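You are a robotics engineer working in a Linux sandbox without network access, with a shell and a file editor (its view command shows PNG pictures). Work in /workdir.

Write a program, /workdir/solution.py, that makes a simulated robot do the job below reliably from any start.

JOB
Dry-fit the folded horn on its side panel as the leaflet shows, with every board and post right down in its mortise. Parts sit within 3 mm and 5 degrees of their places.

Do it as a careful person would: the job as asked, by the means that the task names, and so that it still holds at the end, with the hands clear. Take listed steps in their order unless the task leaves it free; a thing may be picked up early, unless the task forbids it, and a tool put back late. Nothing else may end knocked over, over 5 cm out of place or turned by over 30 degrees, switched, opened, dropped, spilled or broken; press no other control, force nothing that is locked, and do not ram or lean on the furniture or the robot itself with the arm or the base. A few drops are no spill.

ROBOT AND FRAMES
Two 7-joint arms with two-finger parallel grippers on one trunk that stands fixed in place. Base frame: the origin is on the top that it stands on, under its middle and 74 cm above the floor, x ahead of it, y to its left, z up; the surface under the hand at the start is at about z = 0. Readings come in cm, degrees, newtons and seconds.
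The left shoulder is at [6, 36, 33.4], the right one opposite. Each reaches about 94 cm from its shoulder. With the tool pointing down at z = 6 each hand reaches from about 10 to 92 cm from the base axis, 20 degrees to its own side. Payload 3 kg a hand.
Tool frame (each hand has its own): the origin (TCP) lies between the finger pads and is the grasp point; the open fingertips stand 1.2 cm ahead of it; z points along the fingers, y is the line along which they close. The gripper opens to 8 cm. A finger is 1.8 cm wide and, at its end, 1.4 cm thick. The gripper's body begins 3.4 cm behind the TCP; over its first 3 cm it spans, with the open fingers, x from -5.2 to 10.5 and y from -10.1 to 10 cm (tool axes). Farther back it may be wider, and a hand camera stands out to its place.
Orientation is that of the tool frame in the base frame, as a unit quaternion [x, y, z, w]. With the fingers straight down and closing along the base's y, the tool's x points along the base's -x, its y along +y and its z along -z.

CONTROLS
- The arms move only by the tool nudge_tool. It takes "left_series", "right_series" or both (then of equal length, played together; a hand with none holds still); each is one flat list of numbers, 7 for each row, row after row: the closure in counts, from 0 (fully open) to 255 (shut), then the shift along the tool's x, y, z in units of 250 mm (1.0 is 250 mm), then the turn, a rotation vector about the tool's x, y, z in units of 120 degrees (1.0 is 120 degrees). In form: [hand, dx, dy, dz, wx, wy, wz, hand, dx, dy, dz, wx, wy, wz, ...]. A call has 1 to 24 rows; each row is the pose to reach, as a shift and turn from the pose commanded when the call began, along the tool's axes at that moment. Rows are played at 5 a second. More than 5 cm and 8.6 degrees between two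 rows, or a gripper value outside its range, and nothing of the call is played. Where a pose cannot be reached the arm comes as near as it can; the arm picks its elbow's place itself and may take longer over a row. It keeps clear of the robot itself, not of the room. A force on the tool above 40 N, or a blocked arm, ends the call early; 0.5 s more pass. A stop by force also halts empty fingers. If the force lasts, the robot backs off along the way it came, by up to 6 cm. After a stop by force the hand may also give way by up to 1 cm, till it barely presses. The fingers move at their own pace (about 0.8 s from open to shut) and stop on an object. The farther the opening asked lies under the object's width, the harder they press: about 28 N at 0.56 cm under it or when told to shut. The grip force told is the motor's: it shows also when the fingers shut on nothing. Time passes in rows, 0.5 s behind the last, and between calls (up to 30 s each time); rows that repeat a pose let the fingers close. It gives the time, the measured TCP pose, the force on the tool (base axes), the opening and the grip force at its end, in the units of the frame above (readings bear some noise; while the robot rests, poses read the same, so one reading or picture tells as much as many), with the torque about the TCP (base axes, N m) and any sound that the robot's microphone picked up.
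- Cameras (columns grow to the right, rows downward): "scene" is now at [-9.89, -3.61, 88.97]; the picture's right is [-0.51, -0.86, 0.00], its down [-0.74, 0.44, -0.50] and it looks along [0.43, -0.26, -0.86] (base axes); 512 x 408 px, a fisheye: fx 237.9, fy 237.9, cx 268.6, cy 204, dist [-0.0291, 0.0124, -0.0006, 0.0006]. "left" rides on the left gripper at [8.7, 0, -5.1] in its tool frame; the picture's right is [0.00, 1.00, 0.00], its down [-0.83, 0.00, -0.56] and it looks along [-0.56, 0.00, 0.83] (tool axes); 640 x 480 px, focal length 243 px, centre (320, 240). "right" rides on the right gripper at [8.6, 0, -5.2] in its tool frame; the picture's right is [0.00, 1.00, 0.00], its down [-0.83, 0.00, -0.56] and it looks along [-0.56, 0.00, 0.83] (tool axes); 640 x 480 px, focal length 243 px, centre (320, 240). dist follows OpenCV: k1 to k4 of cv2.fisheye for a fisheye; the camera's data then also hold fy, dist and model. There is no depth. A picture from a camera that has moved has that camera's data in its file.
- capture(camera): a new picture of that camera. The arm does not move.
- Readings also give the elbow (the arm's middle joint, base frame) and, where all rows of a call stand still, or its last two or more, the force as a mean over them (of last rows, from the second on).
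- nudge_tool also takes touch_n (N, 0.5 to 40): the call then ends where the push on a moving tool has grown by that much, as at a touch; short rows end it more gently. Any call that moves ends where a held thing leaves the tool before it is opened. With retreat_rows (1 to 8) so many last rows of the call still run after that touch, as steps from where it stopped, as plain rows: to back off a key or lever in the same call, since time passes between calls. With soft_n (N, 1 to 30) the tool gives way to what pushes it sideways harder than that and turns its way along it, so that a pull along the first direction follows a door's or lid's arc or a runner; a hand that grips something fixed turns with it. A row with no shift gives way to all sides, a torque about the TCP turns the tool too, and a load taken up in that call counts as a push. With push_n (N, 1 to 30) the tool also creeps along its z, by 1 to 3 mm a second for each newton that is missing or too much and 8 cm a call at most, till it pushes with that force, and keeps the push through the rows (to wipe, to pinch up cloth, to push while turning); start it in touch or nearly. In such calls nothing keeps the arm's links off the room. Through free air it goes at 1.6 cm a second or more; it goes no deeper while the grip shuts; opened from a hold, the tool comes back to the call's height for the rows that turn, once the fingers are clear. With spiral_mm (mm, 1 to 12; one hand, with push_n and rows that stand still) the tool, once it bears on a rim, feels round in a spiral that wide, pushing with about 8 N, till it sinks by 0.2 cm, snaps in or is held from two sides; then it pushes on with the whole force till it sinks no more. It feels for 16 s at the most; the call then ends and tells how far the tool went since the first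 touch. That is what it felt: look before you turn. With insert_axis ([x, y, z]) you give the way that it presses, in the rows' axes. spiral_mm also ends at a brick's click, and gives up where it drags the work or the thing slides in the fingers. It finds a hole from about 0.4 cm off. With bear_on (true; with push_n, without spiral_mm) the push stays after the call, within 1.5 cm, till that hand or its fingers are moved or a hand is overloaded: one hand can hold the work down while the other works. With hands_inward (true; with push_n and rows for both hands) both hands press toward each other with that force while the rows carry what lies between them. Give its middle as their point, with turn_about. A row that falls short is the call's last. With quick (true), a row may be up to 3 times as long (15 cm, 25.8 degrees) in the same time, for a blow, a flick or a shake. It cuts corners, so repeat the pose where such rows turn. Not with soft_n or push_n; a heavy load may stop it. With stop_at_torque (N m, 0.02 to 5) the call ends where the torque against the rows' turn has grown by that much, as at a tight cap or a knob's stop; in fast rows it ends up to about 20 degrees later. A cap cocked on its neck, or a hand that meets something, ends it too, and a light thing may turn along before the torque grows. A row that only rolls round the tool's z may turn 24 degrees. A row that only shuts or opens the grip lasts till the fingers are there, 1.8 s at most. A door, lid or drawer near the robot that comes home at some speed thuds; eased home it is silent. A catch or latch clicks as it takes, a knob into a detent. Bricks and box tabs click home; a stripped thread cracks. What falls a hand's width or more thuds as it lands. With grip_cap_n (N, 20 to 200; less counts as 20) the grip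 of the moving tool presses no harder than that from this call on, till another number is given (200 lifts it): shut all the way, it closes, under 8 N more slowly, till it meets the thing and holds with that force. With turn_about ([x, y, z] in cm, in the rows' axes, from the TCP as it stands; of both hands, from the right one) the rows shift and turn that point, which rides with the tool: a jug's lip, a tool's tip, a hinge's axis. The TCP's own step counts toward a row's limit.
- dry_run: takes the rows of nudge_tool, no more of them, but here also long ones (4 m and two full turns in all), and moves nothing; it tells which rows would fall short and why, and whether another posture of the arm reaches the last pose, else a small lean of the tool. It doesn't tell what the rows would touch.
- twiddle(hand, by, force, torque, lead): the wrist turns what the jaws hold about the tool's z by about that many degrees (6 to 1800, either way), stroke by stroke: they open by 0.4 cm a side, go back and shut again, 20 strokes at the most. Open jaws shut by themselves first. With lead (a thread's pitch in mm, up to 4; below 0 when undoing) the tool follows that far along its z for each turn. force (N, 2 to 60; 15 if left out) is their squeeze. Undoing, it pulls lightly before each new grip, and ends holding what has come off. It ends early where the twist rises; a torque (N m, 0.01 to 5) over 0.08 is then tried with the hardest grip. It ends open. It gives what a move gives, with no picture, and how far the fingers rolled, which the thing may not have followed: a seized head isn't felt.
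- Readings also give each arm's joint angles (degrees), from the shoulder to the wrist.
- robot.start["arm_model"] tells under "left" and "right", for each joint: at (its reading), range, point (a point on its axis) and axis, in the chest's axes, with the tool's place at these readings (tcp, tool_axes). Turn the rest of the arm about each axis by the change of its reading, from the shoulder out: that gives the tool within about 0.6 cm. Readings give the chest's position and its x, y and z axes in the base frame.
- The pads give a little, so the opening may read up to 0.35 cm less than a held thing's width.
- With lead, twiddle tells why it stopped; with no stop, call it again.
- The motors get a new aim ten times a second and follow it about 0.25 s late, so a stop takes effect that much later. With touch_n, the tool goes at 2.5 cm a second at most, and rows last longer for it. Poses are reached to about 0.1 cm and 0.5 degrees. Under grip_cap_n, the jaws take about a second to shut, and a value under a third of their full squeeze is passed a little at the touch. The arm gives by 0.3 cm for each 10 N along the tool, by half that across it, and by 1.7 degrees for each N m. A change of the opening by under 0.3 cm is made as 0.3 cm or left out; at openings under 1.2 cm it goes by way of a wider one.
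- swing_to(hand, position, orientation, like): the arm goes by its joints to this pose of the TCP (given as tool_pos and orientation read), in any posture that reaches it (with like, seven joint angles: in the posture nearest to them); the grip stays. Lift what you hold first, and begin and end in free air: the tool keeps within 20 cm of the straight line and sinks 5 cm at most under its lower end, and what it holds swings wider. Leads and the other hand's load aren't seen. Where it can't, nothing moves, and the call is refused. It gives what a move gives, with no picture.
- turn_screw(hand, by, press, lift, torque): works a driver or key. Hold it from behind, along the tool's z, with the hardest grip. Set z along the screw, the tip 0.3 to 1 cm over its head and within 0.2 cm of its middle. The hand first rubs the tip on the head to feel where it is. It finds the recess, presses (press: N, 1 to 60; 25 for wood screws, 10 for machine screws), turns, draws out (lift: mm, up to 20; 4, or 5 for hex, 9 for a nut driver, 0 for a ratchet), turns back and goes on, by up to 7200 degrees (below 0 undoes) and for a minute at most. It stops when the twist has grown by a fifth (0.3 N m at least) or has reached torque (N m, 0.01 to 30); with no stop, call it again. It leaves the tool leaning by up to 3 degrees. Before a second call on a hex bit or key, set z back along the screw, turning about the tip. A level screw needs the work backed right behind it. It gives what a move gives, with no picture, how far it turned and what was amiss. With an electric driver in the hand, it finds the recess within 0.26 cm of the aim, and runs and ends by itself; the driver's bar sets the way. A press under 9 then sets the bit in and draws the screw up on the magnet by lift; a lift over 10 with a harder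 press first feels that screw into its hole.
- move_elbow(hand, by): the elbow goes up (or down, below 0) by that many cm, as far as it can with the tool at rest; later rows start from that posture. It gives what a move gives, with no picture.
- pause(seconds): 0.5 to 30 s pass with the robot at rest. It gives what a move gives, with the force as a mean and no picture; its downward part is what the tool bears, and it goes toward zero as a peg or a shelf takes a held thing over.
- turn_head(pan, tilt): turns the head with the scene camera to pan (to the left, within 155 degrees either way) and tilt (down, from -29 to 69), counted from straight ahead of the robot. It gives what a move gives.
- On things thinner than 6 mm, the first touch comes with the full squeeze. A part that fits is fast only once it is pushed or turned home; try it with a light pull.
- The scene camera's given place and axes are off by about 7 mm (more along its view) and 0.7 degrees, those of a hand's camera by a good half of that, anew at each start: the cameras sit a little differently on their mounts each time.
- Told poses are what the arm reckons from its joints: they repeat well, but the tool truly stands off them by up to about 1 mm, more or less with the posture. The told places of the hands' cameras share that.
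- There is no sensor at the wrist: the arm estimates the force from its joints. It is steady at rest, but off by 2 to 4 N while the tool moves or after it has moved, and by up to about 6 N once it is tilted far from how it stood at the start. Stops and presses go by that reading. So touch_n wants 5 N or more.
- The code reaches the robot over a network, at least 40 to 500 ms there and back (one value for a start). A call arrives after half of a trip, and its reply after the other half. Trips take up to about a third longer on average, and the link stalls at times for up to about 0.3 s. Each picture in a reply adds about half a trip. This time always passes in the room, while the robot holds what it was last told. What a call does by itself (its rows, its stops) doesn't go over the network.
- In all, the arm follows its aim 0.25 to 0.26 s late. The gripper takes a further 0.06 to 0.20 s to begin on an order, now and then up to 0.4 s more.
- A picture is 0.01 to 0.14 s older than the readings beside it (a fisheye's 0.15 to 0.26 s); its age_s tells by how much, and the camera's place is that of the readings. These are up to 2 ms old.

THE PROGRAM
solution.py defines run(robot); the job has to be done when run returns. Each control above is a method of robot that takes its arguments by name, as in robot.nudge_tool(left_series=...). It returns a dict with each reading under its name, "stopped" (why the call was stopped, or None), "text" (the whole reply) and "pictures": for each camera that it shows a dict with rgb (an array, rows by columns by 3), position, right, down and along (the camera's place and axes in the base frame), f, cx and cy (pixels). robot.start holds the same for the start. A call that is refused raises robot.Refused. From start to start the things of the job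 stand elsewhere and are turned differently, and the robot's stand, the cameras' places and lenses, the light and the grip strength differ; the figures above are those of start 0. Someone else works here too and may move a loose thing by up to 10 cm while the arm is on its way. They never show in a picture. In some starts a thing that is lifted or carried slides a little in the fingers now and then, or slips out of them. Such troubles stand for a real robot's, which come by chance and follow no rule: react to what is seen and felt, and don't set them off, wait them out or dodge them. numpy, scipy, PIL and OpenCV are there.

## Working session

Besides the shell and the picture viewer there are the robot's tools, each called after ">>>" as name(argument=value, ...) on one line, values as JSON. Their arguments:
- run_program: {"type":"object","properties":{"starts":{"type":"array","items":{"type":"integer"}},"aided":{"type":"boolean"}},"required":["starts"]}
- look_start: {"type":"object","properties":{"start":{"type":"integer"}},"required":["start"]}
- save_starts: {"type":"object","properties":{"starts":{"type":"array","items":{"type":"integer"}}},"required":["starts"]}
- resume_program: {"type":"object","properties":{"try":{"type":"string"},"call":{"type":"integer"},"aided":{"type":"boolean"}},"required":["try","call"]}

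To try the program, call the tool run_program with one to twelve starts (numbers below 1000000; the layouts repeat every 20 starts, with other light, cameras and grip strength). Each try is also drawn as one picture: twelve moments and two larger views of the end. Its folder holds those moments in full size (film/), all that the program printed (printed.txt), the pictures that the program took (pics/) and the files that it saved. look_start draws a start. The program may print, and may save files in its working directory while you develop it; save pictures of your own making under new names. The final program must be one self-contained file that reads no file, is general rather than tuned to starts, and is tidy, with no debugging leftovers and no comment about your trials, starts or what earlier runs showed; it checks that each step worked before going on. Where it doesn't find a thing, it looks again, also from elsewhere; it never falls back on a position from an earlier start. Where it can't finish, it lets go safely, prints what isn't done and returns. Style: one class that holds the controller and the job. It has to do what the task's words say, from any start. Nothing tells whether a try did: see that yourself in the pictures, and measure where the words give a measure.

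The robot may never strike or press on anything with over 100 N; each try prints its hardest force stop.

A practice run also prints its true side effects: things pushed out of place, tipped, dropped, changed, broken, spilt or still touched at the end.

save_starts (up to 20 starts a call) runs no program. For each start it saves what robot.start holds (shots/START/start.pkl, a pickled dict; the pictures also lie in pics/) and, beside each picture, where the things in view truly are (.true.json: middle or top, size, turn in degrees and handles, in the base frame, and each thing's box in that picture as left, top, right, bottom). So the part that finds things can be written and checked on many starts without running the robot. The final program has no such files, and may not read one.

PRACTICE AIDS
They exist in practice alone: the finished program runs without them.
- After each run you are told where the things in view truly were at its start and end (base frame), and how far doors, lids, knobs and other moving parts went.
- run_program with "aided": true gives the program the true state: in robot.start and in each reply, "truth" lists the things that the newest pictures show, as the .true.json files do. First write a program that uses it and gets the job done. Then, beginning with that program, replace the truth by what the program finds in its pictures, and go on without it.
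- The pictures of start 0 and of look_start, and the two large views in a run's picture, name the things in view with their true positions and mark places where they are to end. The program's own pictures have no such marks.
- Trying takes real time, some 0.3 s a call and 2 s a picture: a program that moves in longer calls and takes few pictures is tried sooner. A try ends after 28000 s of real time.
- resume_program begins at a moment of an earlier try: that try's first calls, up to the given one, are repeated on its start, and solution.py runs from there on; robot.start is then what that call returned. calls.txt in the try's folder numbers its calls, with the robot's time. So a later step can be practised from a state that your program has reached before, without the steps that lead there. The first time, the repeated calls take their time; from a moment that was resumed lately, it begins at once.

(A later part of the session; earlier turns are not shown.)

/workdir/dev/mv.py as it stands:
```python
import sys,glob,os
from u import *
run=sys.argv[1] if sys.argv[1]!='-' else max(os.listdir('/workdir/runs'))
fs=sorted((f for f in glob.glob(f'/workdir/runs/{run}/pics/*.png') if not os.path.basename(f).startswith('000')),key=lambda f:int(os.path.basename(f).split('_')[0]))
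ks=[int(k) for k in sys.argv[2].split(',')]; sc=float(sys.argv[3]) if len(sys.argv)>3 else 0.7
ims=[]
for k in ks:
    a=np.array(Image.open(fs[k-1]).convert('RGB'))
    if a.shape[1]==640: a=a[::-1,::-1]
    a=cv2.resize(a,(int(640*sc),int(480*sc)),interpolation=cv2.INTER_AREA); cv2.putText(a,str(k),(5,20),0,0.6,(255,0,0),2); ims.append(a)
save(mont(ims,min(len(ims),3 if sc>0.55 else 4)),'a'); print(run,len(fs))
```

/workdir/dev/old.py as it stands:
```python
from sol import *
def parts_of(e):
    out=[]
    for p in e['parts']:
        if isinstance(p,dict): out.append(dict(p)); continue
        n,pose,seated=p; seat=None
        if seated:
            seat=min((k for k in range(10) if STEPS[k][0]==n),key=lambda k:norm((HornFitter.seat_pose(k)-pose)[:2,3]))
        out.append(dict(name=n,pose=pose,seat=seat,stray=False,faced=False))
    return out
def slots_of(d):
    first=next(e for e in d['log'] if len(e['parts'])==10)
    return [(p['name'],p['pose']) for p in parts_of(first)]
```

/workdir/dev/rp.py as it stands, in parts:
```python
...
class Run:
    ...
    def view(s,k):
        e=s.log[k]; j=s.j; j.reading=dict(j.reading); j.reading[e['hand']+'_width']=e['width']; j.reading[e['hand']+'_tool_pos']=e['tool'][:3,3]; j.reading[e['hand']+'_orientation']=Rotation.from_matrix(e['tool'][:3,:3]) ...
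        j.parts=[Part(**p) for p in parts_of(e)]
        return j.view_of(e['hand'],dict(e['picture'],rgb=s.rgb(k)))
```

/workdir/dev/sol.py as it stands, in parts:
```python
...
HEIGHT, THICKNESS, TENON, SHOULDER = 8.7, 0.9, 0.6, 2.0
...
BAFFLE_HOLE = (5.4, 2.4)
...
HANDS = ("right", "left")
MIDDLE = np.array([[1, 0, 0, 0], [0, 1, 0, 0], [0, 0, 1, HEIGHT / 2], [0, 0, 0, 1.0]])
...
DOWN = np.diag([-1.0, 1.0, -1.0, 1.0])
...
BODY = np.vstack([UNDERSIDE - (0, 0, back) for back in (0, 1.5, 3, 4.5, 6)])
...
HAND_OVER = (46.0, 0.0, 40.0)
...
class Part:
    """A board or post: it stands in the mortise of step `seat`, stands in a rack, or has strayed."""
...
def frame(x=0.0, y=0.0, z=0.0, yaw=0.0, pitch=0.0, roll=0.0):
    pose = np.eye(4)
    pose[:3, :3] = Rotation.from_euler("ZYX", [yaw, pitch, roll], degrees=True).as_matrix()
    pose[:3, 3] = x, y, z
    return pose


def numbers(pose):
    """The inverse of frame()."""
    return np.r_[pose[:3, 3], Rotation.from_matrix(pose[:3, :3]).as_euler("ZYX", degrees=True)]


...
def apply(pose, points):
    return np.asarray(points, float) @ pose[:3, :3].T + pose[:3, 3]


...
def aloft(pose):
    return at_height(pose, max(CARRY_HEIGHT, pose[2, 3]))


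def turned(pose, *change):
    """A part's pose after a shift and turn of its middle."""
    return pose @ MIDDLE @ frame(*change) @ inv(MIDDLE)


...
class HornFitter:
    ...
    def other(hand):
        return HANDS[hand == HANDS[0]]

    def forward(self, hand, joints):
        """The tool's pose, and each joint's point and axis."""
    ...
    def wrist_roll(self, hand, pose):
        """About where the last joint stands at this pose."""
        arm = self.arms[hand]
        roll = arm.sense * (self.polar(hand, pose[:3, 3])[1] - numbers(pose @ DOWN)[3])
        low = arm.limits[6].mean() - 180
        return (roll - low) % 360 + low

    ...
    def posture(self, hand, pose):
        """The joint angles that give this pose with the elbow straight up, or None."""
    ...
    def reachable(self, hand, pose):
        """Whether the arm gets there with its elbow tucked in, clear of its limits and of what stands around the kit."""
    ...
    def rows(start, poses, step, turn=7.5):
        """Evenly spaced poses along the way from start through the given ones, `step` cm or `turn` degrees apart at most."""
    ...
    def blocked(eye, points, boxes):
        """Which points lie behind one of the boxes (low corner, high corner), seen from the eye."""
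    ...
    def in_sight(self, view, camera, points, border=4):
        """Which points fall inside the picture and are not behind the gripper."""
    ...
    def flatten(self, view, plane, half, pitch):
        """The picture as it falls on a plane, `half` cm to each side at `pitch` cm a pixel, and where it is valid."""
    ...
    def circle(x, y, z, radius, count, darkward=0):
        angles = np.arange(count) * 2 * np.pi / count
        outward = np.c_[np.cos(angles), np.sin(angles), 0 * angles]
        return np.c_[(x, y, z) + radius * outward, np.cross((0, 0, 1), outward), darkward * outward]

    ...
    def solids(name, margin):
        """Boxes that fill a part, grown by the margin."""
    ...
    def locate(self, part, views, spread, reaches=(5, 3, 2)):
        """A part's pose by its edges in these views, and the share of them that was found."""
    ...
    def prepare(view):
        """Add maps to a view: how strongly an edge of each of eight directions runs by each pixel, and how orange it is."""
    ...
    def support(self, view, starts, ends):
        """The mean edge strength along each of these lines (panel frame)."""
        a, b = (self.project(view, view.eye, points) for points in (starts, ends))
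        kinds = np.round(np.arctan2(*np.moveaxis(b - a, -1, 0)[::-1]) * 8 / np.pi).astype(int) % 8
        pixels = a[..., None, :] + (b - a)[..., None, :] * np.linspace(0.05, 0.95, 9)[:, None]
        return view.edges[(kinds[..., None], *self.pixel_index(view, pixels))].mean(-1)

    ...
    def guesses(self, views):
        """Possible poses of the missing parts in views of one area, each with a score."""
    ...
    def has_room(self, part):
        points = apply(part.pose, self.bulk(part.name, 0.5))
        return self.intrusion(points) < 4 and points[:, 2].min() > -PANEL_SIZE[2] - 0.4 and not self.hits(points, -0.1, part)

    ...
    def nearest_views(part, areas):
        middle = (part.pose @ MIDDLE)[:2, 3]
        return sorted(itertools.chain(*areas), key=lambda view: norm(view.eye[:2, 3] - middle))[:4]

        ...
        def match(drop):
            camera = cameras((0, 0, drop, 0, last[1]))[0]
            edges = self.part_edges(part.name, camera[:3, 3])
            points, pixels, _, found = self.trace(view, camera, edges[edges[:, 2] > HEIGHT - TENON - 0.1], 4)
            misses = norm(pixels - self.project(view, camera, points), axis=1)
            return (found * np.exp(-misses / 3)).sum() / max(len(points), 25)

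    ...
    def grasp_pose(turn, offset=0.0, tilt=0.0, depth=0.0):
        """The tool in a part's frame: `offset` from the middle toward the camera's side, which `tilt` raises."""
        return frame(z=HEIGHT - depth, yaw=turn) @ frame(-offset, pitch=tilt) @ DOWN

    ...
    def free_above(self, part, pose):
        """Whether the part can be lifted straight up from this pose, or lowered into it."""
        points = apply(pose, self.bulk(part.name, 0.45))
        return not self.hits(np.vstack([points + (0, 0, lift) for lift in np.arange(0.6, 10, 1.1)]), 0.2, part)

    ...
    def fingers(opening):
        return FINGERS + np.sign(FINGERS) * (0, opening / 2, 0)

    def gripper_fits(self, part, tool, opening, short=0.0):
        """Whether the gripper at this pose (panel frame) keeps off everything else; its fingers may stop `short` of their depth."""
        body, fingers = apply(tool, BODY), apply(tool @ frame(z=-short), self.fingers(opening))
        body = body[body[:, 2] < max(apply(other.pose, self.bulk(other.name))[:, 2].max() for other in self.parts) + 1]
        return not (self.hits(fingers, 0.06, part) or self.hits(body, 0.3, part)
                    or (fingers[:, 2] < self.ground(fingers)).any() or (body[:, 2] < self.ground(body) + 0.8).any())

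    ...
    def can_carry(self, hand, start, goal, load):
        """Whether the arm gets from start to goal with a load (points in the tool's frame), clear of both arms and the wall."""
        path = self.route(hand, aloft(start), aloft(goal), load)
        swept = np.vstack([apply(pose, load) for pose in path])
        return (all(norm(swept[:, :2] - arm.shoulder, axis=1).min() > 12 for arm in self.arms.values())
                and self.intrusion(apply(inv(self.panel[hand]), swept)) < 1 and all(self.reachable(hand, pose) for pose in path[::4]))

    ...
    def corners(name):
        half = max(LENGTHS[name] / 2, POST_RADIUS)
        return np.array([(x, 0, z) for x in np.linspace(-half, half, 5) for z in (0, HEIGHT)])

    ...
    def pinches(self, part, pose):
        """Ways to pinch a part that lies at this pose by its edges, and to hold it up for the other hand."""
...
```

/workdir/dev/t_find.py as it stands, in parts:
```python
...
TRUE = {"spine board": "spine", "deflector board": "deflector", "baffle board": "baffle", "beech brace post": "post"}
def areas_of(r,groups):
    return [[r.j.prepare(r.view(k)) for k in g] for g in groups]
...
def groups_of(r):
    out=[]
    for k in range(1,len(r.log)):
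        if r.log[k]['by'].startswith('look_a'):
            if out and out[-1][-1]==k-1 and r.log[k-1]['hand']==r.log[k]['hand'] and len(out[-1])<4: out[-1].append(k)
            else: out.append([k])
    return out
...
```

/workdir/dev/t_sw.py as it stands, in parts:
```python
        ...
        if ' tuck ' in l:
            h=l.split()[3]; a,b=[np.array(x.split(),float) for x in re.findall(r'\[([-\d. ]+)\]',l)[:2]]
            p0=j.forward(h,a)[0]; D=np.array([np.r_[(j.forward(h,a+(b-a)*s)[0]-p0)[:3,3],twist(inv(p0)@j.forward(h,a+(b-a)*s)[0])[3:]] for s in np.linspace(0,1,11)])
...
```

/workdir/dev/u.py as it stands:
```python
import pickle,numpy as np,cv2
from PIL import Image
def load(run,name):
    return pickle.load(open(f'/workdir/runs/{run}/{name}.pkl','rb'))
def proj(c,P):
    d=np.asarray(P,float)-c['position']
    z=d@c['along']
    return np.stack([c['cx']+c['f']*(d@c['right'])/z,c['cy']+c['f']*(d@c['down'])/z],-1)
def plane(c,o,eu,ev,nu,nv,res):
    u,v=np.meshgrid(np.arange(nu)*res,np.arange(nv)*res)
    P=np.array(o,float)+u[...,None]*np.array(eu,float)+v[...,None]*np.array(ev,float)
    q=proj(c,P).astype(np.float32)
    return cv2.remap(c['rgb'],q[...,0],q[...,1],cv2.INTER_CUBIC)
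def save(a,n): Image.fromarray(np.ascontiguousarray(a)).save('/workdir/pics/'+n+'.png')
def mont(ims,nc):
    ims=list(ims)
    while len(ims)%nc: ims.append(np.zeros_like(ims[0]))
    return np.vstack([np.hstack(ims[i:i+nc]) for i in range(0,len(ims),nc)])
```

```bash
cd /workdir; cat > dev/n.sh <<'EOF'
# n.sh RUN FROM TO [width]: notes between pictures
awk -v a=$2 -v b=$3 '{match($0,/#[0-9]+/); k=substr($0,RSTART+1,RLENGTH-1)+0; if (k>=a && k<=b) print}' /workdir/runs/$1/notes.txt | grep -v "truth\|in hand\|carry\| check \| tuck\|calibration" | sed 's/stopped in row/row/; s/the force on the tool changed by as much as was asked.*/touch/; s/; the commanded.*//' | tr -s ' ' | cut -c1-${4:-150}
EOF
chmod +x dev/n.sh; dev/n.sh 019_start50 24 45 | head -16; echo; dev/n.sh 019_start50 104 175 | head -50
```

```text
[142s #24] plan spine right (180, 180, (0.0), 0, 2.7)
[142s #24] INJECT spine 6
[148s #24] STOP right bring INJECTED DROP
[148s #24] ASTRAY
[195s #35] found spine [ 0.15 33.44 3.48 -0.02 -0.05 -0.03] 0.89
[204s #36] inspect spine left [-0.04 -0.04 0.06 -0.02 0. 0. ] 0.83
[212s #37] plan spine left (180, 0, (0.0), 0, 1.9)
[218s #37] STOP left bring row 14 (left hand): the held thing left the tool
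[218s #37] SOUND ['heard: thud']
[218s #37] ASTRAY

[621s #104] plan baffle right (0, 0, (0.0), 0, 2.7)
[621s #104] INJECT baffle 18
[631s #104] STOP right bring INJECTED DROP
[631s #104] ASTRAY
[670s #115] found long divider [ -1.06 6.83 3.8 -0.02 -0.14 -11.15] 0.85
[670s #115] found short divider [-3.57 -2.39 3.73 5.03 -0.1 -7.32] 0.81
[670s #115] found baffle [-21.06 -1.02 -1.12 68.69 -0.06 90.35] 0.95
[670s #115] pinch baffle ('left', (-9.0), (3.0), 0)
[694s #118] near [ 0.06 0.18 0.05 0.01 -0.09 0.47] 0.94
[709s #118] pinched 0.06 7.45
[725s #118] joints right travel [ 54. -39.7 -29.7 142.3 -6.1 35.1 -124.1] [ 0.7 -50.3 62.32]
[725s #118] STOP right travel row 11 (right hand): the arm was blocked (forearm on something outside)
[726s #118] joints right travel [ 64. -39.3 -36.1 139.3 -2. 35.2 -134.6] [ 3.89 -51.52 62.09]
[726s #118] STOP right travel row 4 (right hand): the arm was blocked
[726s #118] in air [-0. 0. 0. 0. 0. -0.] 0
[753s #118] ASTRAY
[789s #129] found long divider [ -1.04 6.83 3.81 0.04 -0.03 -11.3 ] 0.86
[789s #129] found short divider [ -3.56 -2.63 3.84 4.99 0.14 -10.75] 0.81
[789s #129] found baffle [ -20.99 -0.9 -0.99 -111.34 0.28 90.09] 0.82
[789s #129] pinch baffle ('left', (-9.0), (3.0), 180)
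[817s #132] near [-0.06 0. -0.06 -0.16 0.1 0.26] 0.98
[832s #132] pinched 0.09 7.42
[846s #134] in air [ 0.13 -0.07 0.07 -0.05 -0.21 0.03] 0.89
[872s #135] plan baffle right (0, 180, (0.5), 0, 2.7)
[886s #138] insert 0 0 [ 0.01 -0.04 -0.18 -0.02 0.2 -0.2 ] [-3.0, 0.3, 6.5]
[897s #139] inspect baffle right [-0.06 0. 0.13 0.05 0. 0. ] 0.89
[940s #150] found long divider [ -1.08 6.83 3.88 -179.99 -0.06 11. ] 0.89
[940s #150] found short divider [ -3.55 -2.74 3.8 -175.01 0.35 12.04] 0.84
[940s #150] stand up long divider left 0.0 0 2.05
[968s #150] STOP left stand_up row 5 (left hand): touch
[1013s #161] found long divider [-1.1 5.95 3.86 0.15 0.22 -0.22] 0.92
[1013s #161] found short divider [ -3.54 -2.75 3.87 -174.92 0.12 12.45] 0.82
[1013s #161] stand up short divider right 0.0 0 2.09
[1090s #172] found short divider [-3.47 -3.58 3.74 5.05 -0.29 -0.2 ] 0.83
[1104s #173] baffle [np.float32(0.1420787), np.float32(0.17925508)]
[1106s #174] baffle [np.float32(0.12380486), np.float32(0.13051118)]
[1119s #175] baffle [np.float32(0.14028935), np.float32(0.11722784)]
```

```bash
cd /workdir; dev/n.sh 019_start50 38 64 | head -14; dev/n.sh 019_start50 176 300 | head; cd dev; python3 mv.py 019_start50 173,174,175,176,177,178 0.6
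```

```text
[259s #48] found spine [ 9.03 1.72 4.42 93.59 0.09 -0.44] 0.87
[271s #49] inspect spine right [ 0.02 0.06 0.03 -0.13 0. 0. ] 0.89
[280s #50] plan spine right (180, 180, (0.0), 0, 2.7)
[294s #53] insert 0 0 [ 0.03 0.03 -0.02 -0.09 -0.12 -0.25] [-3.9, -1.4, 10.9]
[302s #54] inspect spine right [ 0.07 -0.01 0.09 -0.13 0. 0. ] 0.93
[1178s #188] baffle [np.float32(0.14370322), np.float32(0.1833522)]
[1180s #189] baffle [np.float32(0.12718725), np.float32(0.13185978)]
[1192s #190] baffle [np.float32(0.13641287), np.float32(0.11475161)]
[1248s #202] baffle [np.float32(0.14055559), np.float32(0.17971247)]
[1250s #203] baffle [np.float32(0.12908791), np.float32(0.13262857)]
[1262s #204] baffle [np.float32(0.1425183), np.float32(0.11519477)]
[1313s #216] baffle [np.float32(0.14264701), np.float32(0.18456374)]
[1316s #217] baffle [np.float32(0.12732759), np.float32(0.13176952)]
[1327s #218] baffle [np.float32(0.13694535), np.float32(0.11501828)]
[1381s #231] baffle [np.float32(0.14102623), np.float32(0.18312357)]
019_start50 233
```

View /workdir/pics/a.png

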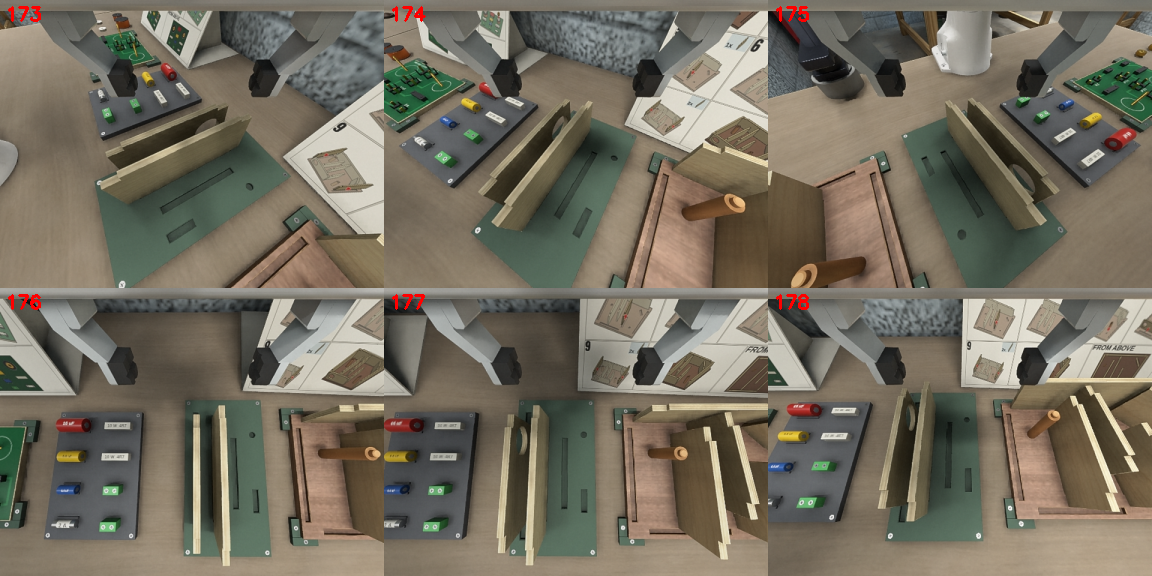

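```bash
cd /workdir; dev/n.sh 019_start52 48 140 | grep -v "insert 0 0\|inspect" | head -20; echo; dev/n.sh 019_start53 68 150 | grep -v "insert 0 0\|inspect"| head -32; cat > dev/t_drift.py <<'EOF'
import re
from t_plan import *
j=HornFitter(R)
def follow(h,q,pose,W,bias):
    p0=j.forward(h,q)[0]
    for row in j.rows(p0,[pose],1.0,2.0):
        for _ in range(2):
            tool,points,axes=j.forward(h,q)
            e=np.r_[row[:3,3]-tool[:3,3],30*Rotation.from_matrix(row[:3,:3]@tool[:3,:3].T).as_rotvec()]
            J=np.c_[np.cross(axes,tool[:3,3]-points),30*axes].T*W
            q=q+np.degrees(W*(np.linalg.pinv(J)@e))
    return q
for f in ('016_start40','016_start48'):
    prev=None; n=0
    for l in open(f'/workdir/runs/{f}/notes.txt'):
        if ' tuck ' in l: prev=None
        if ' joints ' in l:
            t=int(l[1:l.index('s')]); h=l.split()[3]; q=np.array(re.findall(r'\[([-\d. ]+)\]',l)[0].split(),float)
            if prev and prev[1]==h and t-prev[0]<=3 and abs(q[2]-prev[2][2])>9:
                p=follow(h,prev[2],j.forward(h,q)[0],np.ones(7),0); print(l.split()[4],prev[2][[0,1,2,6]],q[[0,1,2,6]],p[[0,1,2,6]].round(0))
            prev=t,h,q
EOF
cd dev; python3 t_drift.py | head -16
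```

```text
[309s #48] plan deflector right (180, 180, (0.0), 0, 2.7)
[309s #48] INJECT deflector 4
[315s #48] STOP right bring INJECTED DROP
[315s #49] SLID deflector [-0. -0. -3.35 -0. 0. 0. ]
[321s #50] moved deflector [ 0.1 0. 0.06 -0. -0.97 0. ]
[324s #51] moved deflector [ 0. 0. -0.02 -0. -0.04 0. ]
[330s #52] moved deflector [ 0.07 0. 0.02 -0. -0.67 0. ]
[350s #55] plan post right (60, 0, 0, 0, 2.7)
[357s #56] moved post [ 0.06 0.1 -0. -0. -0.53 0.93]
[359s #57] moved post [-0.06 -0.1 0. -0. 0.53 -0.93]
[365s #57] STOP right insert row 7 (right hand): touch
[373s #58] STOP right insert row 7 (right hand): touch
[373s #59] moved post [-0.08 -0.13 0.01 -0.01 0.72 -1.25]
[373s #59] insert 0.2 0 [ 0.14 -0.19 0.86 0.15 0.49 -1.44] [1.4, 2.0, 1.6]
[381s #60] moved post [-0.05 -0.09 0. -0. 0.49 -0.86]
[381s #60] insert -0.2 0 [-0.19 -0.05 0.22 -0.36 0.47 -0.93] [-0.2, -1.8, 20.3]
[389s #60] STOP right insert row 8 (right hand): touch
[389s #61] moved post [-0.09 -0.15 0.01 -0.01 0.85 -1.48]
[397s #61] STOP right insert row 8 (right hand): touch
[397s #62] moved post [-0.13 -0.22 0.01 -0.02 1.2 -2.09]

[501s #68] plan baffle right (180, 0, (-1.0), 0, 2.7)
[501s #68] INJECT baffle 9
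[508s #68] STOP right bring INJECTED DROP
[508s #68] ASTRAY
[545s #79] found baffle [ -1.41 -29.78 3.93 -0.07 2.19 -0.32] 0.82
[567s #80] baffle [np.float32(0.08271956), np.float32(0.012258896)]
[584s #82] plan baffle right (180, 0, (-2.5), 0, 2.7)
[595s #83] SLID baffle [-0. 0. -0.9 -0. 0. -0. ]
[597s #84] moved baffle [ 0. 0. 0.01 -0. 0. -0. ]
[668s #99] plan baffle left (180, 0, (0.0), 0, 2.7)
[668s #99] INJECT baffle 5
[675s #99] STOP left bring INJECTED DROP
[675s #99] ASTRAY
[716s #110] found baffle [ -1.51 33.35 3.48 179.76 -0.07 0.15] 0.87
[741s #111] baffle [np.float32(0.13353433), np.float32(0.19030291)]
[757s #112] baffle [np.float32(0.1391339), np.float32(0.19864495)]
[770s #113] baffle [np.float32(0.11173268), np.float32(0.15194099)]
[782s #114] baffle [np.float32(0.12396509), np.float32(0.14455447)]
[837s #127] baffle [np.float32(0.1331445), np.float32(0.18764076)]
[853s #128] baffle [np.float32(0.13911445), np.float32(0.19735235)]
[866s #129] baffle [np.float32(0.10586228), np.float32(0.15112783)]
[878s #130] baffle [np.float32(0.12009143), np.float32(0.14171328)]
[934s #142] baffle [np.float32(0.13402402), np.float32(0.19005767)]
[951s #143] baffle [np.float32(0.137105), np.float32(0.19823478)]
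[964s #144] baffle [np.float32(0.11074591), np.float32(0.1505887)]
[976s #145] baffle [np.float32(0.1218809), np.float32(0.14222004)]
travel [29.8 31.8 40.2 20.5] [45.7 63.2 30.7  6.7] [45. 63. 31.  7.]
travel [45.7 63.2 30.7  6.7] [ 25.3  41.2  44.3 -41.3] [ 26.  41.  44. -41.]
close_in [ 31.6   0.7 -51.2 -22.6] [ 23.9   9.4 -36.5 -42.6] [ 26.  10. -38. -44.]
bring [ 24.    9.4 -36.5 -42.5] [ 33.5  -6.3 -57.9  -9.7] [ 32.  -6. -56. -10.]
bring [ 33.5  -6.3 -57.9  -9.7] [ 49.7   1.5 -24.3  18.1] [ 58.   2. -32.  18.]
travel [ 47.8  -1.8 -26.4  12.4] [ 26.8 -21.9 -42.    2.5] [ 26. -22. -41.   2.]
bring [ 42.2   6.1 -48.4 -38.6] [ 36.9 -16.4 -64.6  12. ] [ 38. -17. -67.  13.]
bring [ 36.9 -16.4 -64.6  12. ] [ 59.   -6.6 -44.9  25.2] [ 65.  -7. -52.  28.]
travel [ 62.  -19.7 -46.8  20.8] [ 82.7   7.9 -36.9  30.3] [ 81.   8. -36.  30.]
bring [ 84.3  11.4 -29.9  43.3] [ 68.8 -25.1 -55.4   7.2] [ 62. -22. -48.   3.]
bring [ 5.3 14.5 26.  53.6] [-0.3  4.9 35.1 41.9] [-1.  5. 36. 42.]
travel [-4.2 -2.3 29.9 19.7] [-11.3  -9.3  20.2   4.9] [-12.  -9.  21.   5.]
travel [47.5 60.8 32.3  9.9] [ 31.6  46.6  42.9 -41.7] [ 32.  46.  42. -42.]
close_in [  9.8  -5.4 -33.1 -13.7] [ 14.8  -2.2 -43.3 -24.1] [ 10.  -2. -38. -25.]
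bring [ 11.9   8.9 -34.4 -42.1] [ 14.5  -3.8 -43.7 -22.2] [ 16.  -4. -46. -22.]
close_in [ 19.3  -5.  -49.1 -14. ] [ 21.3   5.3 -39.9 -41. ] [ 25.   6. -43. -43.]
```

```bash
cd /workdir; awk '{match($0,/#[0-9]+/); k=substr($0,RSTART+1,RLENGTH-1)+0; if (k>=54 && k<=95) print}' runs/019_start52/notes.txt | grep -v "check \|tuck\|STOP\|moved" | tr -s ' ' | cut -c1-120 | head -64; cd dev; python3 mv.py 019_start52 55,57,58,59,62,83 0.6
```

```text
[341s #54] inspect post right [ 0.06 0.01 -0.02 -0. 0. 0. ] 0.87
[350s #55] in hand [ 0.02 -0.05 -0.08 -0.45 1.47] 0.48
[350s #55] plan post right (60, 0, 0, 0, 2.7)
[357s #55] carry 14 rows 3.6 s
[357s #56] truth [ 0.15 0.1 -0.32] 2
[357s #56] in hand [ 0.12 -0.02 -0.27 0.01 -1.07] 0.67
[359s #57] truth [ 0.05 0.07 -0.3 ] 1
[359s #57] in hand [ 0.06 -0.02 -0.26 0. -0.68] 0.59
[365s #58] truth [ 0.09 0.05 -0.33] 1
[365s #58] in hand [ 0.06 -0.03 -0.24 0. 0.25] 0.66
[365s #58] insert 0 0 [ 0.04 0.08 0.88 0.26 -0.04 0.36] [0.4, 1.0, 5.5]
[373s #59] truth [ 0.03 0.05 -0.21] 1
[373s #59] in hand [ 0.07 -0.03 -0.18 -0.01 1.45] 0.66
[373s #59] insert 0.2 0 [ 0.14 -0.19 0.86 0.15 0.49 -1.44] [1.4, 2.0, 1.6]
[381s #60] truth [ 0.07 0.06 -0.17] 1
[381s #60] in hand [ 0.03 -0.01 -0.16 -0. 2.44] 0.47
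[381s #60] insert -0.2 0 [-0.19 -0.05 0.22 -0.36 0.47 -0.93] [-0.2, -1.8, 20.3]
[389s #61] truth [ 0.13 0.1 -0.08] 1
[389s #61] in hand [ 0.02 -0.02 -0.1 -0.01 4.14] 0.51
[389s #61] insert 0 0.2 [-0.1 0.05 0.73 0.16 0.95 -1.42] [1.3, 0.2, 0.4]
[397s #62] truth [ 0.09 0.03 -0.1 ] 2
[397s #62] in hand [ 0.02 -0.01 -0.09 -0.04 6.56] 0.43
[397s #62] insert 0 -0.2 [-0.08 -0.35 0.76 -0.06 1.12 -2.1 ] [0.6, 1.1, 0.5]
[405s #63] truth [ 0.08 0. -0.08] 1
[405s #63] in hand [ 0. 0.01 -0.05 -0. 7.69] 0.52
[405s #63] insert 0.4 0 [ 0.39 -0.11 0.72 -0.09 0.52 -1.21] [-0.8, 0.5, 4.8]
[414s #64] truth [ 0.11 0.02 -0.05] 1
[414s #64] in hand [-0. 0.03 -0.02 -0. 1.87] 0.35
[414s #64] insert -0.4 0 [ 0.03 0.53 0.11 0.11 -3.02 5.27] [1.5, 0.2, 14.0]
[424s #65] inspect post right [-0.1 0.06 -0.05 -0. 0. 0. ] 0.84
[465s #77] inspect post left [ 0.04 0.02 0.02 -0. 0. 0. ] 0.8
[474s #78] in hand [0.03 0. 0.01 0.13 0.71] 0.74
[474s #78] plan post left (300, 0, 0, 0, 2.7)
[474s #78] INJECT post 17
[484s #78] carry 15 rows 6.2 s
[484s #78] ASTRAY
019_start52 135
```

View /workdir/pics/a.png

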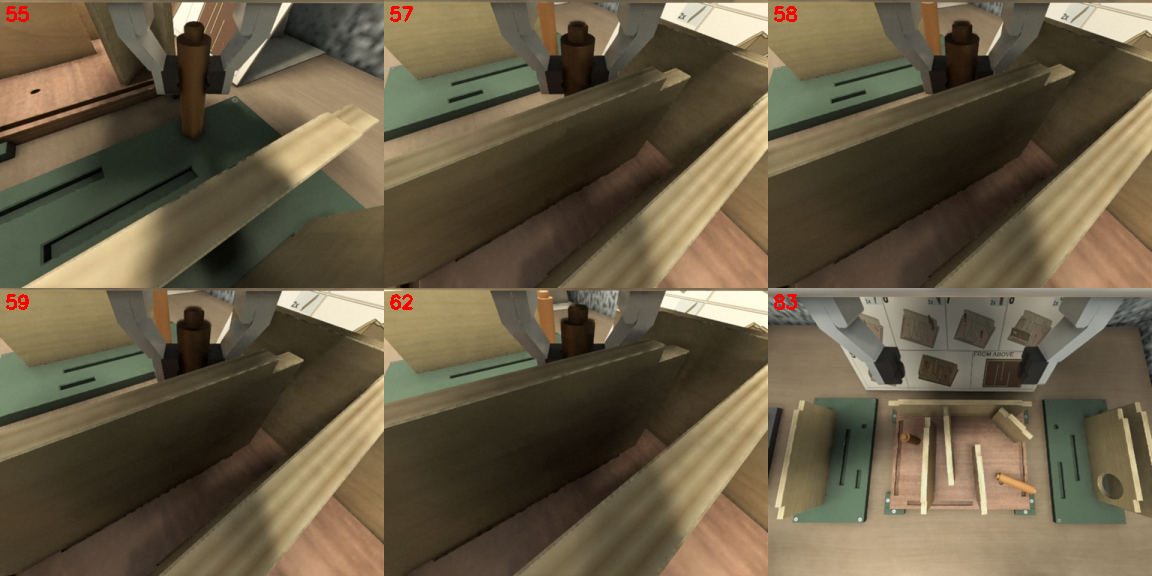

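```bash
cd /workdir; dev/n.sh 019_start52 79 140 | head; cd dev; cat > t_dbg2.py <<'PY'
import sys
from t_find import *
run,name,G=sys.argv[1],sys.argv[2],eval(sys.argv[3])
r=Run(run); r.verbose=False; A=areas_of(r,G); j=r.j; 
h=r.log[G[0][0]]['hand']
T=[(apply(inv(j.panel[h]),t['centre']).round(1),t['yaw'],t['tilt']) for t in r.log[G[0][0]]['truth'] if TRUE.get(t['name'],t['name'])==name]; print(T)
j.parts=[p for p in j.parts if p.name!=name or p.seat is not None and len(sys.argv)<5]
for views in A:
    n=0
    for sc,nm,pose in sorted(j.guesses(views),key=lambda g:-g[0]):
        gs=Part(nm,pose)
        if gs.name==name and n<8:
            n+=1; room=j.has_room(gs)
            p,sh=j.locate(gs,j.nearest_views(gs,A),(0.5,0.5,0.5,3,1.5,4),(4,3,2)); print(round(sc,2),room,numbers(gs.pose@MIDDLE).round(1),numbers(p@MIDDLE).round(1),round(sh,2))
PY
python3 t_dbg2.py 019_start52 post "[(83,84,85,86)]"
```

```text
[624s #112] found post [ -5.49 -11.89 0.9 159. 21.65 90.3 ] 0.62
[720s #135] found post [ -5.54 -11.84 0.96 -19.2 59.23 91.95] 0.53
[(array([ -5.5, -11.8,   0.9]), 159.0, 90), (array([3.5, 9.9, 3.8]), 93.0, 0)]
1.0 False [ 3.2  9.7  3.4 45.2  0.   0. ] [ 3.4  9.9  4.  49.9 -0.4 -0.2] 0.79
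1.0 True [ -5.5 -12.5   0.8  68.2  88.2 180. ] [ -5.6 -11.7   1.5 -12.   62.1 100. ] 0.47
1.0 True [ -5.8 -11.7   1.8  68.9  90.    0. ] [ -5.6 -11.8   1.3 162.   69.5  93.8] 0.51
1.0 True [ -5.8 -11.7   1.9  69.3  88.    0. ] [ -5.6 -11.8   1.3 160.7  68.6  92.3] 0.51
1.0 True [  -5.2  -12.1    1.2 -112.1   90.     0. ] [ -5.6 -11.7   1.4 -12.7  77.3  98.6] 0.56
1.0 True [ -5.8 -12.1   1.2  69.1  90.    0. ] [ -5.6 -11.8   1.3 162.1  68.4  93.8] 0.5
0.98 True [ -5.8 -11.8   2.   68.7  90.    0. ] [ -5.6 -11.8   1.3 161.3  67.7  93. ] 0.49
0.97 True [  -5.2  -11.5    2.2 -113.2   83.7   -0. ] [ -5.6 -11.8   1.3 157.4  70.4 -91.2] 0.56<sys>:0: UserWarning: Gimbal lock detected. Setting third angle to zero since it is not possible to uniquely determine all angles.
```

```bash
cd /workdir/dev; cat > t_dbg3.py <<'PY'
from rp import *
r=Run('019_start52'); r.view(113); j=r.j; j.slots=[Part(n,p) for n,p in r.log[113]['slots']]; j.parked={'left':False,'right':True}
part=[p for p in j.parts if p.stray][0]; print(numbers(part.pose@MIDDLE), j.free_above(part,part.pose))
for pinch in j.pinches(part,part.pose):
    print(pinch.how,numbers(pinch.lying@pinch.grasp@DOWN).round(0),pinch.grasp[:3,0].round(1))
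    giver = KDTree(apply(pinch.grasp, np.vstack([BODY, j.fingers(pinch.width)])))
    print([round(giver.query(apply(j.grasp_pose(t,0,0,2.2), np.vstack([BODY[::3], j.fingers(3.0)])))[0].min(),1) for t in range(0,360,30)])
    print([j.reachable(j.other(pinch.hand),j.panel[j.other(pinch.hand)]@pinch.air@j.grasp_pose(t,0,0,2.2))*1 for t in range(0,360,30)])
spot=frame(0,-0.8,1.9,roll=-90)@frame(yaw=90)
for flip in (0,180):
  for turn in (0,180):
    lying=turned(part.pose,0,0,0,0,flip); grasp=spot@frame(z=1.2,yaw=turn)@DOWN
    for h in HANDS:
        tool=j.panel[h]@lying@grasp; air=frame(*HAND_OVER,180*(h=='right'),0,45)@inv(MIDDLE)
        print(flip,turn,h,grasp[:3,0].round(0),[j.reachable(h,o) for o in (tool,aloft(tool),air@grasp)],j.gripper_fits(part,lying@grasp,2.8,0.35),j.can_carry(h,tool,air@grasp,apply(inv(grasp),j.corners('post'))),round(j.wrist_roll(h,tool)),j.posture(h,air@grasp) is not None and j.posture(h,air@grasp).round(0))
PY
python3 t_dbg3.py
```

```text
[ -5.488 -11.894   0.898 -21.115   0.     89.722] True
0 0 right [-0. -0.  1.] [False, False, False] False False -60 [ 32. -15.   0. 136.  55.  47.  87.]
0 0 left [-0. -0.  1.] [False, False, False] False False -224 [ 32. -15.   0. 136.  55.  47.  87.]
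0 180 right [ 0.  0. -1.] [False, False, True] False False 120 [ 32. -15.   0. 136.  55.  47. -93.]
0 180 left [ 0.  0. -1.] [True, True, True] False True -44 [ 32. -15.   0. 136.  55.  47. -93.]
180 0 right [-0. -0.  1.] [False, False, False] False False 111 [ 32. -15.   0. 136.  55.  47.  87.]
180 0 left [-0. -0.  1.] [True, True, False] False False -41 [ 32. -15.   0. 136.  55.  47.  87.]
180 180 right [ 0.  0. -1.] [False, False, True] True False -69 [ 32. -15.   0. 136.  55.  47. -93.]
180 180 left [ 0.  0. -1.] [False, False, True] True False -221 [ 32. -15.   0. 136.  55.  47. -93.]
```

```bash
cd /workdir/dev; cat > t_ho.py <<'PY'
from t_plan import *
j=HornFitter(R); j.panel={h:frame(29,-7,1.5) for h in HANDS}
print([j.arms[h].limits[[3,5,6]].round(0).tolist() for h in HANDS])
for pos in ((46,0,40),(52,0,38),(56,0,38),(52,8,38),(56,8,38),(48,14,36),(54,14,38)):
    out=[]
    for giver in HANDS:
        taker=j.other(giver); air=frame(*pos,180*(giver=='right'),0,45)@inv(MIDDLE)
        for h,pose in ((giver,air@frame(-5,0,4.35,roll=-90)@frame(z=0.9)@DOWN),(giver,air@frame(5,0,4.35,roll=-90)@frame(z=0.9)@DOWN),(taker,air@frame(-4)@j.grasp_pose(0,0,0,2.7)),(taker,air@frame(-4,0,11)@j.grasp_pose(0,0,15)),(taker,air@frame(-4,-5,11)@j.grasp_pose(180,0,15))):
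            q=j.posture(h,pose); out.append('None' if q is None else f"{j.forward(h,q)[1][2,1]:.0f}/{q[3]:.0f}{'' if j.reachable(h,pose) else '!'}")
        out.append('|')
    print(pos,*out)
PY
python3 t_ho.py
```

```text
[[[6.0, 174.0], [-33.0, 179.0], [-209.0, 119.0]], [[6.0, 174.0], [-33.0, 179.0], [-209.0, 119.0]]]
(46, 0, 40) -38/125 -43/141! 39/127 41/132 37/116 | 43/141 38/125 -43/140! -39/125 -44/149! |
(52, 0, 38) -35/116 -40/133 36/118 39/125 36/107 | 40/133 35/116 -39/132 -38/118 -41/142 |
(56, 0, 38) -34/108 -38/127 35/110 38/118 36/98 | 38/127 34/108 -38/125 -37/110 -40/136 |
(52, 8, 38) -33/109 -38/125 37/123 38/127 36/107 | 40/139 36/121 -37/124 -38/114 -43/139! |
(56, 8, 38) -32/101 -36/119 36/115 37/120 36/98 | 38/132 35/113 -36/118 -37/107 -41/133 |
(48, 14, 36) -32/110 -36/125 37/133 36/135 36/115 | 40/149 37/132 -36/124 -39/119 -44/142! |
(54, 14, 38) -30/97 -34/115 36/121 36/123 36/101 | 38/137 36/119 -34/114 -36/106 -41/131 |
```

```bash
cd /workdir/dev; python3 - <<'PY'
from u import *
ims=[np.array(Image.open(f'/workdir/shots/{k}/pics/000_scene.png').convert('RGB')) for k in (11,2,17)]
save(mont(ims,3),'a')
PY
```

```text
(no output)
```

View /workdir/pics/a.png

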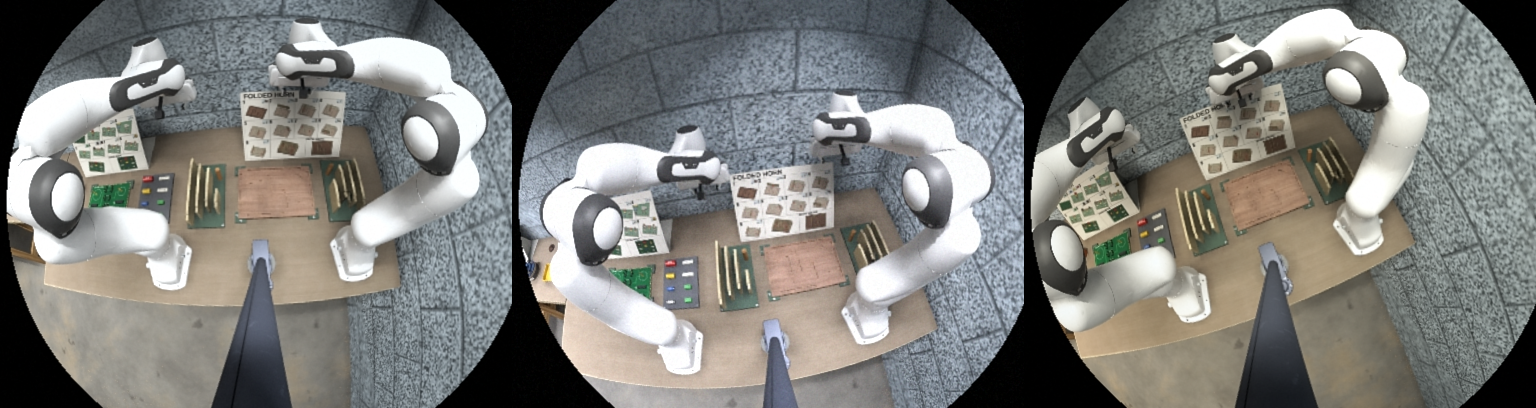

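```bash
cd /workdir/dev; cat > t_wall.py <<'PY'
from t_find import *
for run in ('019_start51','019_start50','019_start52','019_start53','016_start43','016_start48'):
    r=Run(run); G=[k for g in groups_of(r)[:3] for k in g if r.log[k]['hand']=='right']; V=[r.view(k) for k in G]; j=r.j; P=j.panel['right']
    res=[]
    for axis,rng in ((0,np.arange(26,50,0.5)),(1,np.arange(-60,-38,0.5))):
        best=[]
        for d in rng:
            plane=P@(frame(d,-36,8,90,0,90) if axis==0 else frame(15,d,8,0,0,90))
            ims=[j.flatten(v,plane,(7,7),0.2) for v in V]; sc=[]
            for (a,va),(b,vb) in itertools.combinations(ims,2):
                m=va&vb
                if m.sum()>800:
                    a,b=[cv2.GaussianBlur(x.mean(2),(0,0),1)-cv2.GaussianBlur(x.mean(2),(0,0),5) for x in (a,b)]; sc.append(np.corrcoef(a[m],b[m])[0,1])
            best.append((np.mean(sc) if sc else -1,d))
        res.append(np.round(max(best),2))
    print(run,P[:2,3].round(0),res)
PY
python3 t_wall.py
```

```text
019_start51 [29. -7.] [array([ 0.97, 36.  ]), array([  0.97, -49.5 ])]
019_start50 [ 39. -12.] [array([ 0.94, 36.  ]), array([  0.98, -50.  ])]
019_start52 [ 39. -22.] [array([ 0.98, 36.  ]), array([  0.98, -50.  ])]
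019_start53 [ 34. -17.] [array([ 0.32, 29.5 ]), array([  0.97, -50.  ])]
016_start43 [39. -7.] [array([ 0.97, 35.5 ]), array([  0.99, -50.  ])]
016_start48 [ 39. -27.] [array([ 0.96, 36.  ]), array([  0.99, -50.  ])]
```

```bash
cd /workdir/dev; cat > t_face.py <<'PY'
from t_find import *
def opening_shown(self, part, view):
    eye = (inv(part.pose) @ view.eye)[:3, 3]
    ring = self.circle(0, 0, 0, BAFFLE_HOLE[1], 32)[:, :3]
    rims = np.array([apply(part.pose @ frame(end * BAFFLE_HOLE[0], np.sign(eye[1]) * THICKNESS / 2, HEIGHT / 2, roll=90), ring) for end in (1, -1)])
    seen = self.in_sight(view, view.eye, rims) & (abs(eye[1]) > 0.3 * norm(eye - (0, 0, HEIGHT / 2)))
    for other in self.parts:
        if other is not part:
            seen &= ~self.blocked(apply(inv(other.pose), view.eye[:3, 3]), apply(inv(other.pose), rims), self.solids(other.name, 0.3))
    strength = self.support(view, rims, np.roll(rims, -1, 1))
    return [(int(s.sum()), round(float(x[s].mean()),2) if s.any() else 0) for x, s in zip(strength, seen)]
for run in sys.argv[1:]:
    r=Run(run); j=r.j; n=0
    for k in range(1,len(r.log)):
        if r.log[k]['by']=='face_baffle' and n<4:
            n+=1; v=j.prepare(r.view(k)); p=[p for p in j.parts if p.name=='baffle'][0]
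            t=[t for t in r.log[k]['truth'] if t['name']=='baffle board'][0]
            print(run[-7:],k,round((numbers(p.pose)[3]-t['yaw']+90)%360-90),opening_shown(j,p,v),end=' | ')
    print()
PY
python3 t_face.py 019_start50 019_start53 016_start4{0,3,8} 012_start4{1,2,4,5,6,7,9}
```

```text
start50 102 180 [(32, 0.58), (32, 0.19)] | start50 173 180 [(11, 0.57), (11, 0.21)] | start50 174 180 [(15, 0.58), (15, 0.15)] | start50 175 180 [(13, 0.62), (13, 0.22)] | 
start53 66 180 [(32, 0.57), (32, 0.19)] | start53 80 180 [(32, 0.51), (32, 0.16)] | start53 111 180 [(11, 0.69), (11, 0.3)] | start53 112 180 [(11, 0.7), (11, 0.21)] | 
start40 65 180 [(32, 0.65), (32, 0.12)] | 
start43 76 180 [(32, 0.65), (32, 0.19)] | 
start48 65 180 [(32, 0.68), (32, 0.21)] | 
start41 67 0 [(32, 0.18), (32, 0.62)] | 
start42 60 0 [(32, 0.19), (32, 0.62)] | 
start44 60 180 [(32, 0.58), (32, 0.19)] | 
start45 60 0 [(32, 0.22), (32, 0.53)] | 
start46 67 0 [(32, 0.22), (32, 0.67)] | 
start47 60 0 [(32, 0.14), (32, 0.6)] | 
start49 60 0 [(32, 0.2), (32, 0.59)] | 
```

```bash
cd /workdir; for r in runs/012_* runs/016_* runs/019_*; do grep -v "truth\|carry\|moved\|tuck\|joints\|STOP" $r/notes.txt | grep -B1 -A4 "plan post" | python3 -c "
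import sys,re
for b in sys.stdin.read().split('--\n'):
    L=b.strip().split('\n'); L=[l for l in L if 'in hand' in l or 'insert' in l or 'plan' in l]
    o=[]
    for l in L:
        if 'in hand' in l: v=re.findall(r'\[([-\d. ]+)\]',l)[0].split(); o.append('%5.1f(%s)'%(float(v[4]),l.split()[-1]))
        elif 'insert' in l: v=re.findall(r'\[([-\d. ]+)\]',l)[0].split(); o.append('ins %5.2f %5.2f %5.2f'%tuple(map(float,v[:3])))
    print('$r'[-7:],*o)
"; done | cut -c1-110
```

```text
start40   0.6(0.7)   2.8(0.51)
start40   0.3(0.72)   0.1(0.83)   0.2(0.73)
start41   0.4(0.76)  -0.1(0.76)  -0.3(0.71)
start41   0.0(0.47)   0.7(0.6)   1.0(0.54)
start42   0.3(0.69)   0.0(0.75)  -0.1(0.64)
start42   0.3(0.73)   0.2(0.7)
start43   0.3(0.81)   0.2(0.81)   0.2(0.8)
start43   0.6(0.62)   0.2(0.71)   0.3(0.64)
start44   0.4(0.72)  -0.2(0.79)   0.1(0.7)
start44   0.3(0.8)   0.0(0.81)  -0.1(0.83)
start45   0.3(0.78)   0.2(0.75)   0.0(0.68)
start45   0.3(0.75)   0.1(0.75)   0.0(0.72)
start46   0.6(0.62)  -0.0(0.68)   0.1(0.63)
start46  -0.5(0.62)   0.9(0.58)   0.8(0.65)
start47   0.5(0.75)  -0.0(0.75)   0.1(0.7)
start47   0.1(0.54)   0.5(0.64)   0.7(0.6)
start48   0.7(0.71)  -0.4(0.63)  -0.2(0.62)
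start48   0.4(0.74)   0.1(0.78)   0.1(0.73)
start49   0.6(0.71)   0.1(0.79)   0.2(0.72)
start49   0.4(0.81)   0.1(0.79)   0.1(0.81)
start40   0.7(0.77)  -0.0(0.72)  -0.1(0.68)  -0.0(0.57) ins  0.00  0.04 -0.00
start40   0.4(0.78)   0.1(0.83)   0.1(0.77)   0.1(0.72) ins  0.07 -0.01 -0.01
start43   0.1(0.71)   0.2(0.73)   0.2(0.74)   0.1(0.72) ins  0.07  0.01 -0.03
start43   0.5(0.6)   0.2(0.72)   0.3(0.74)   0.6(0.71) ins  0.03  0.06  0.00
start48   0.7(0.65)   0.1(0.65)   0.1(0.66)  -0.1(0.63) ins -0.04  0.00  0.01
start48   0.3(0.57)   0.3(0.77)   0.2(0.78)   0.2(0.75) ins  0.01 -0.03  0.02
start50   0.3(0.65)   0.1(0.74)   0.1(0.73)   1.0(0.76) ins  0.03 -0.00 -0.07
start50   0.2(0.48)   0.3(0.54)   0.2(0.55)   1.4(0.72) ins -0.06 -0.06 -0.12
start51
start52   1.5(0.48)  -1.1(0.67)  -0.7(0.59)   0.2(0.66) ins  0.04  0.08  0.88
start52   0.7(0.74)
start53   0.5(0.67)   0.1(0.8)   0.2(0.7)   0.6(0.66) ins -0.04  0.03  0.00
start53   0.6(0.8)   0.1(0.78)  -0.1(0.77)  -0.2(0.72) ins  0.07 -0.06  0.00
```

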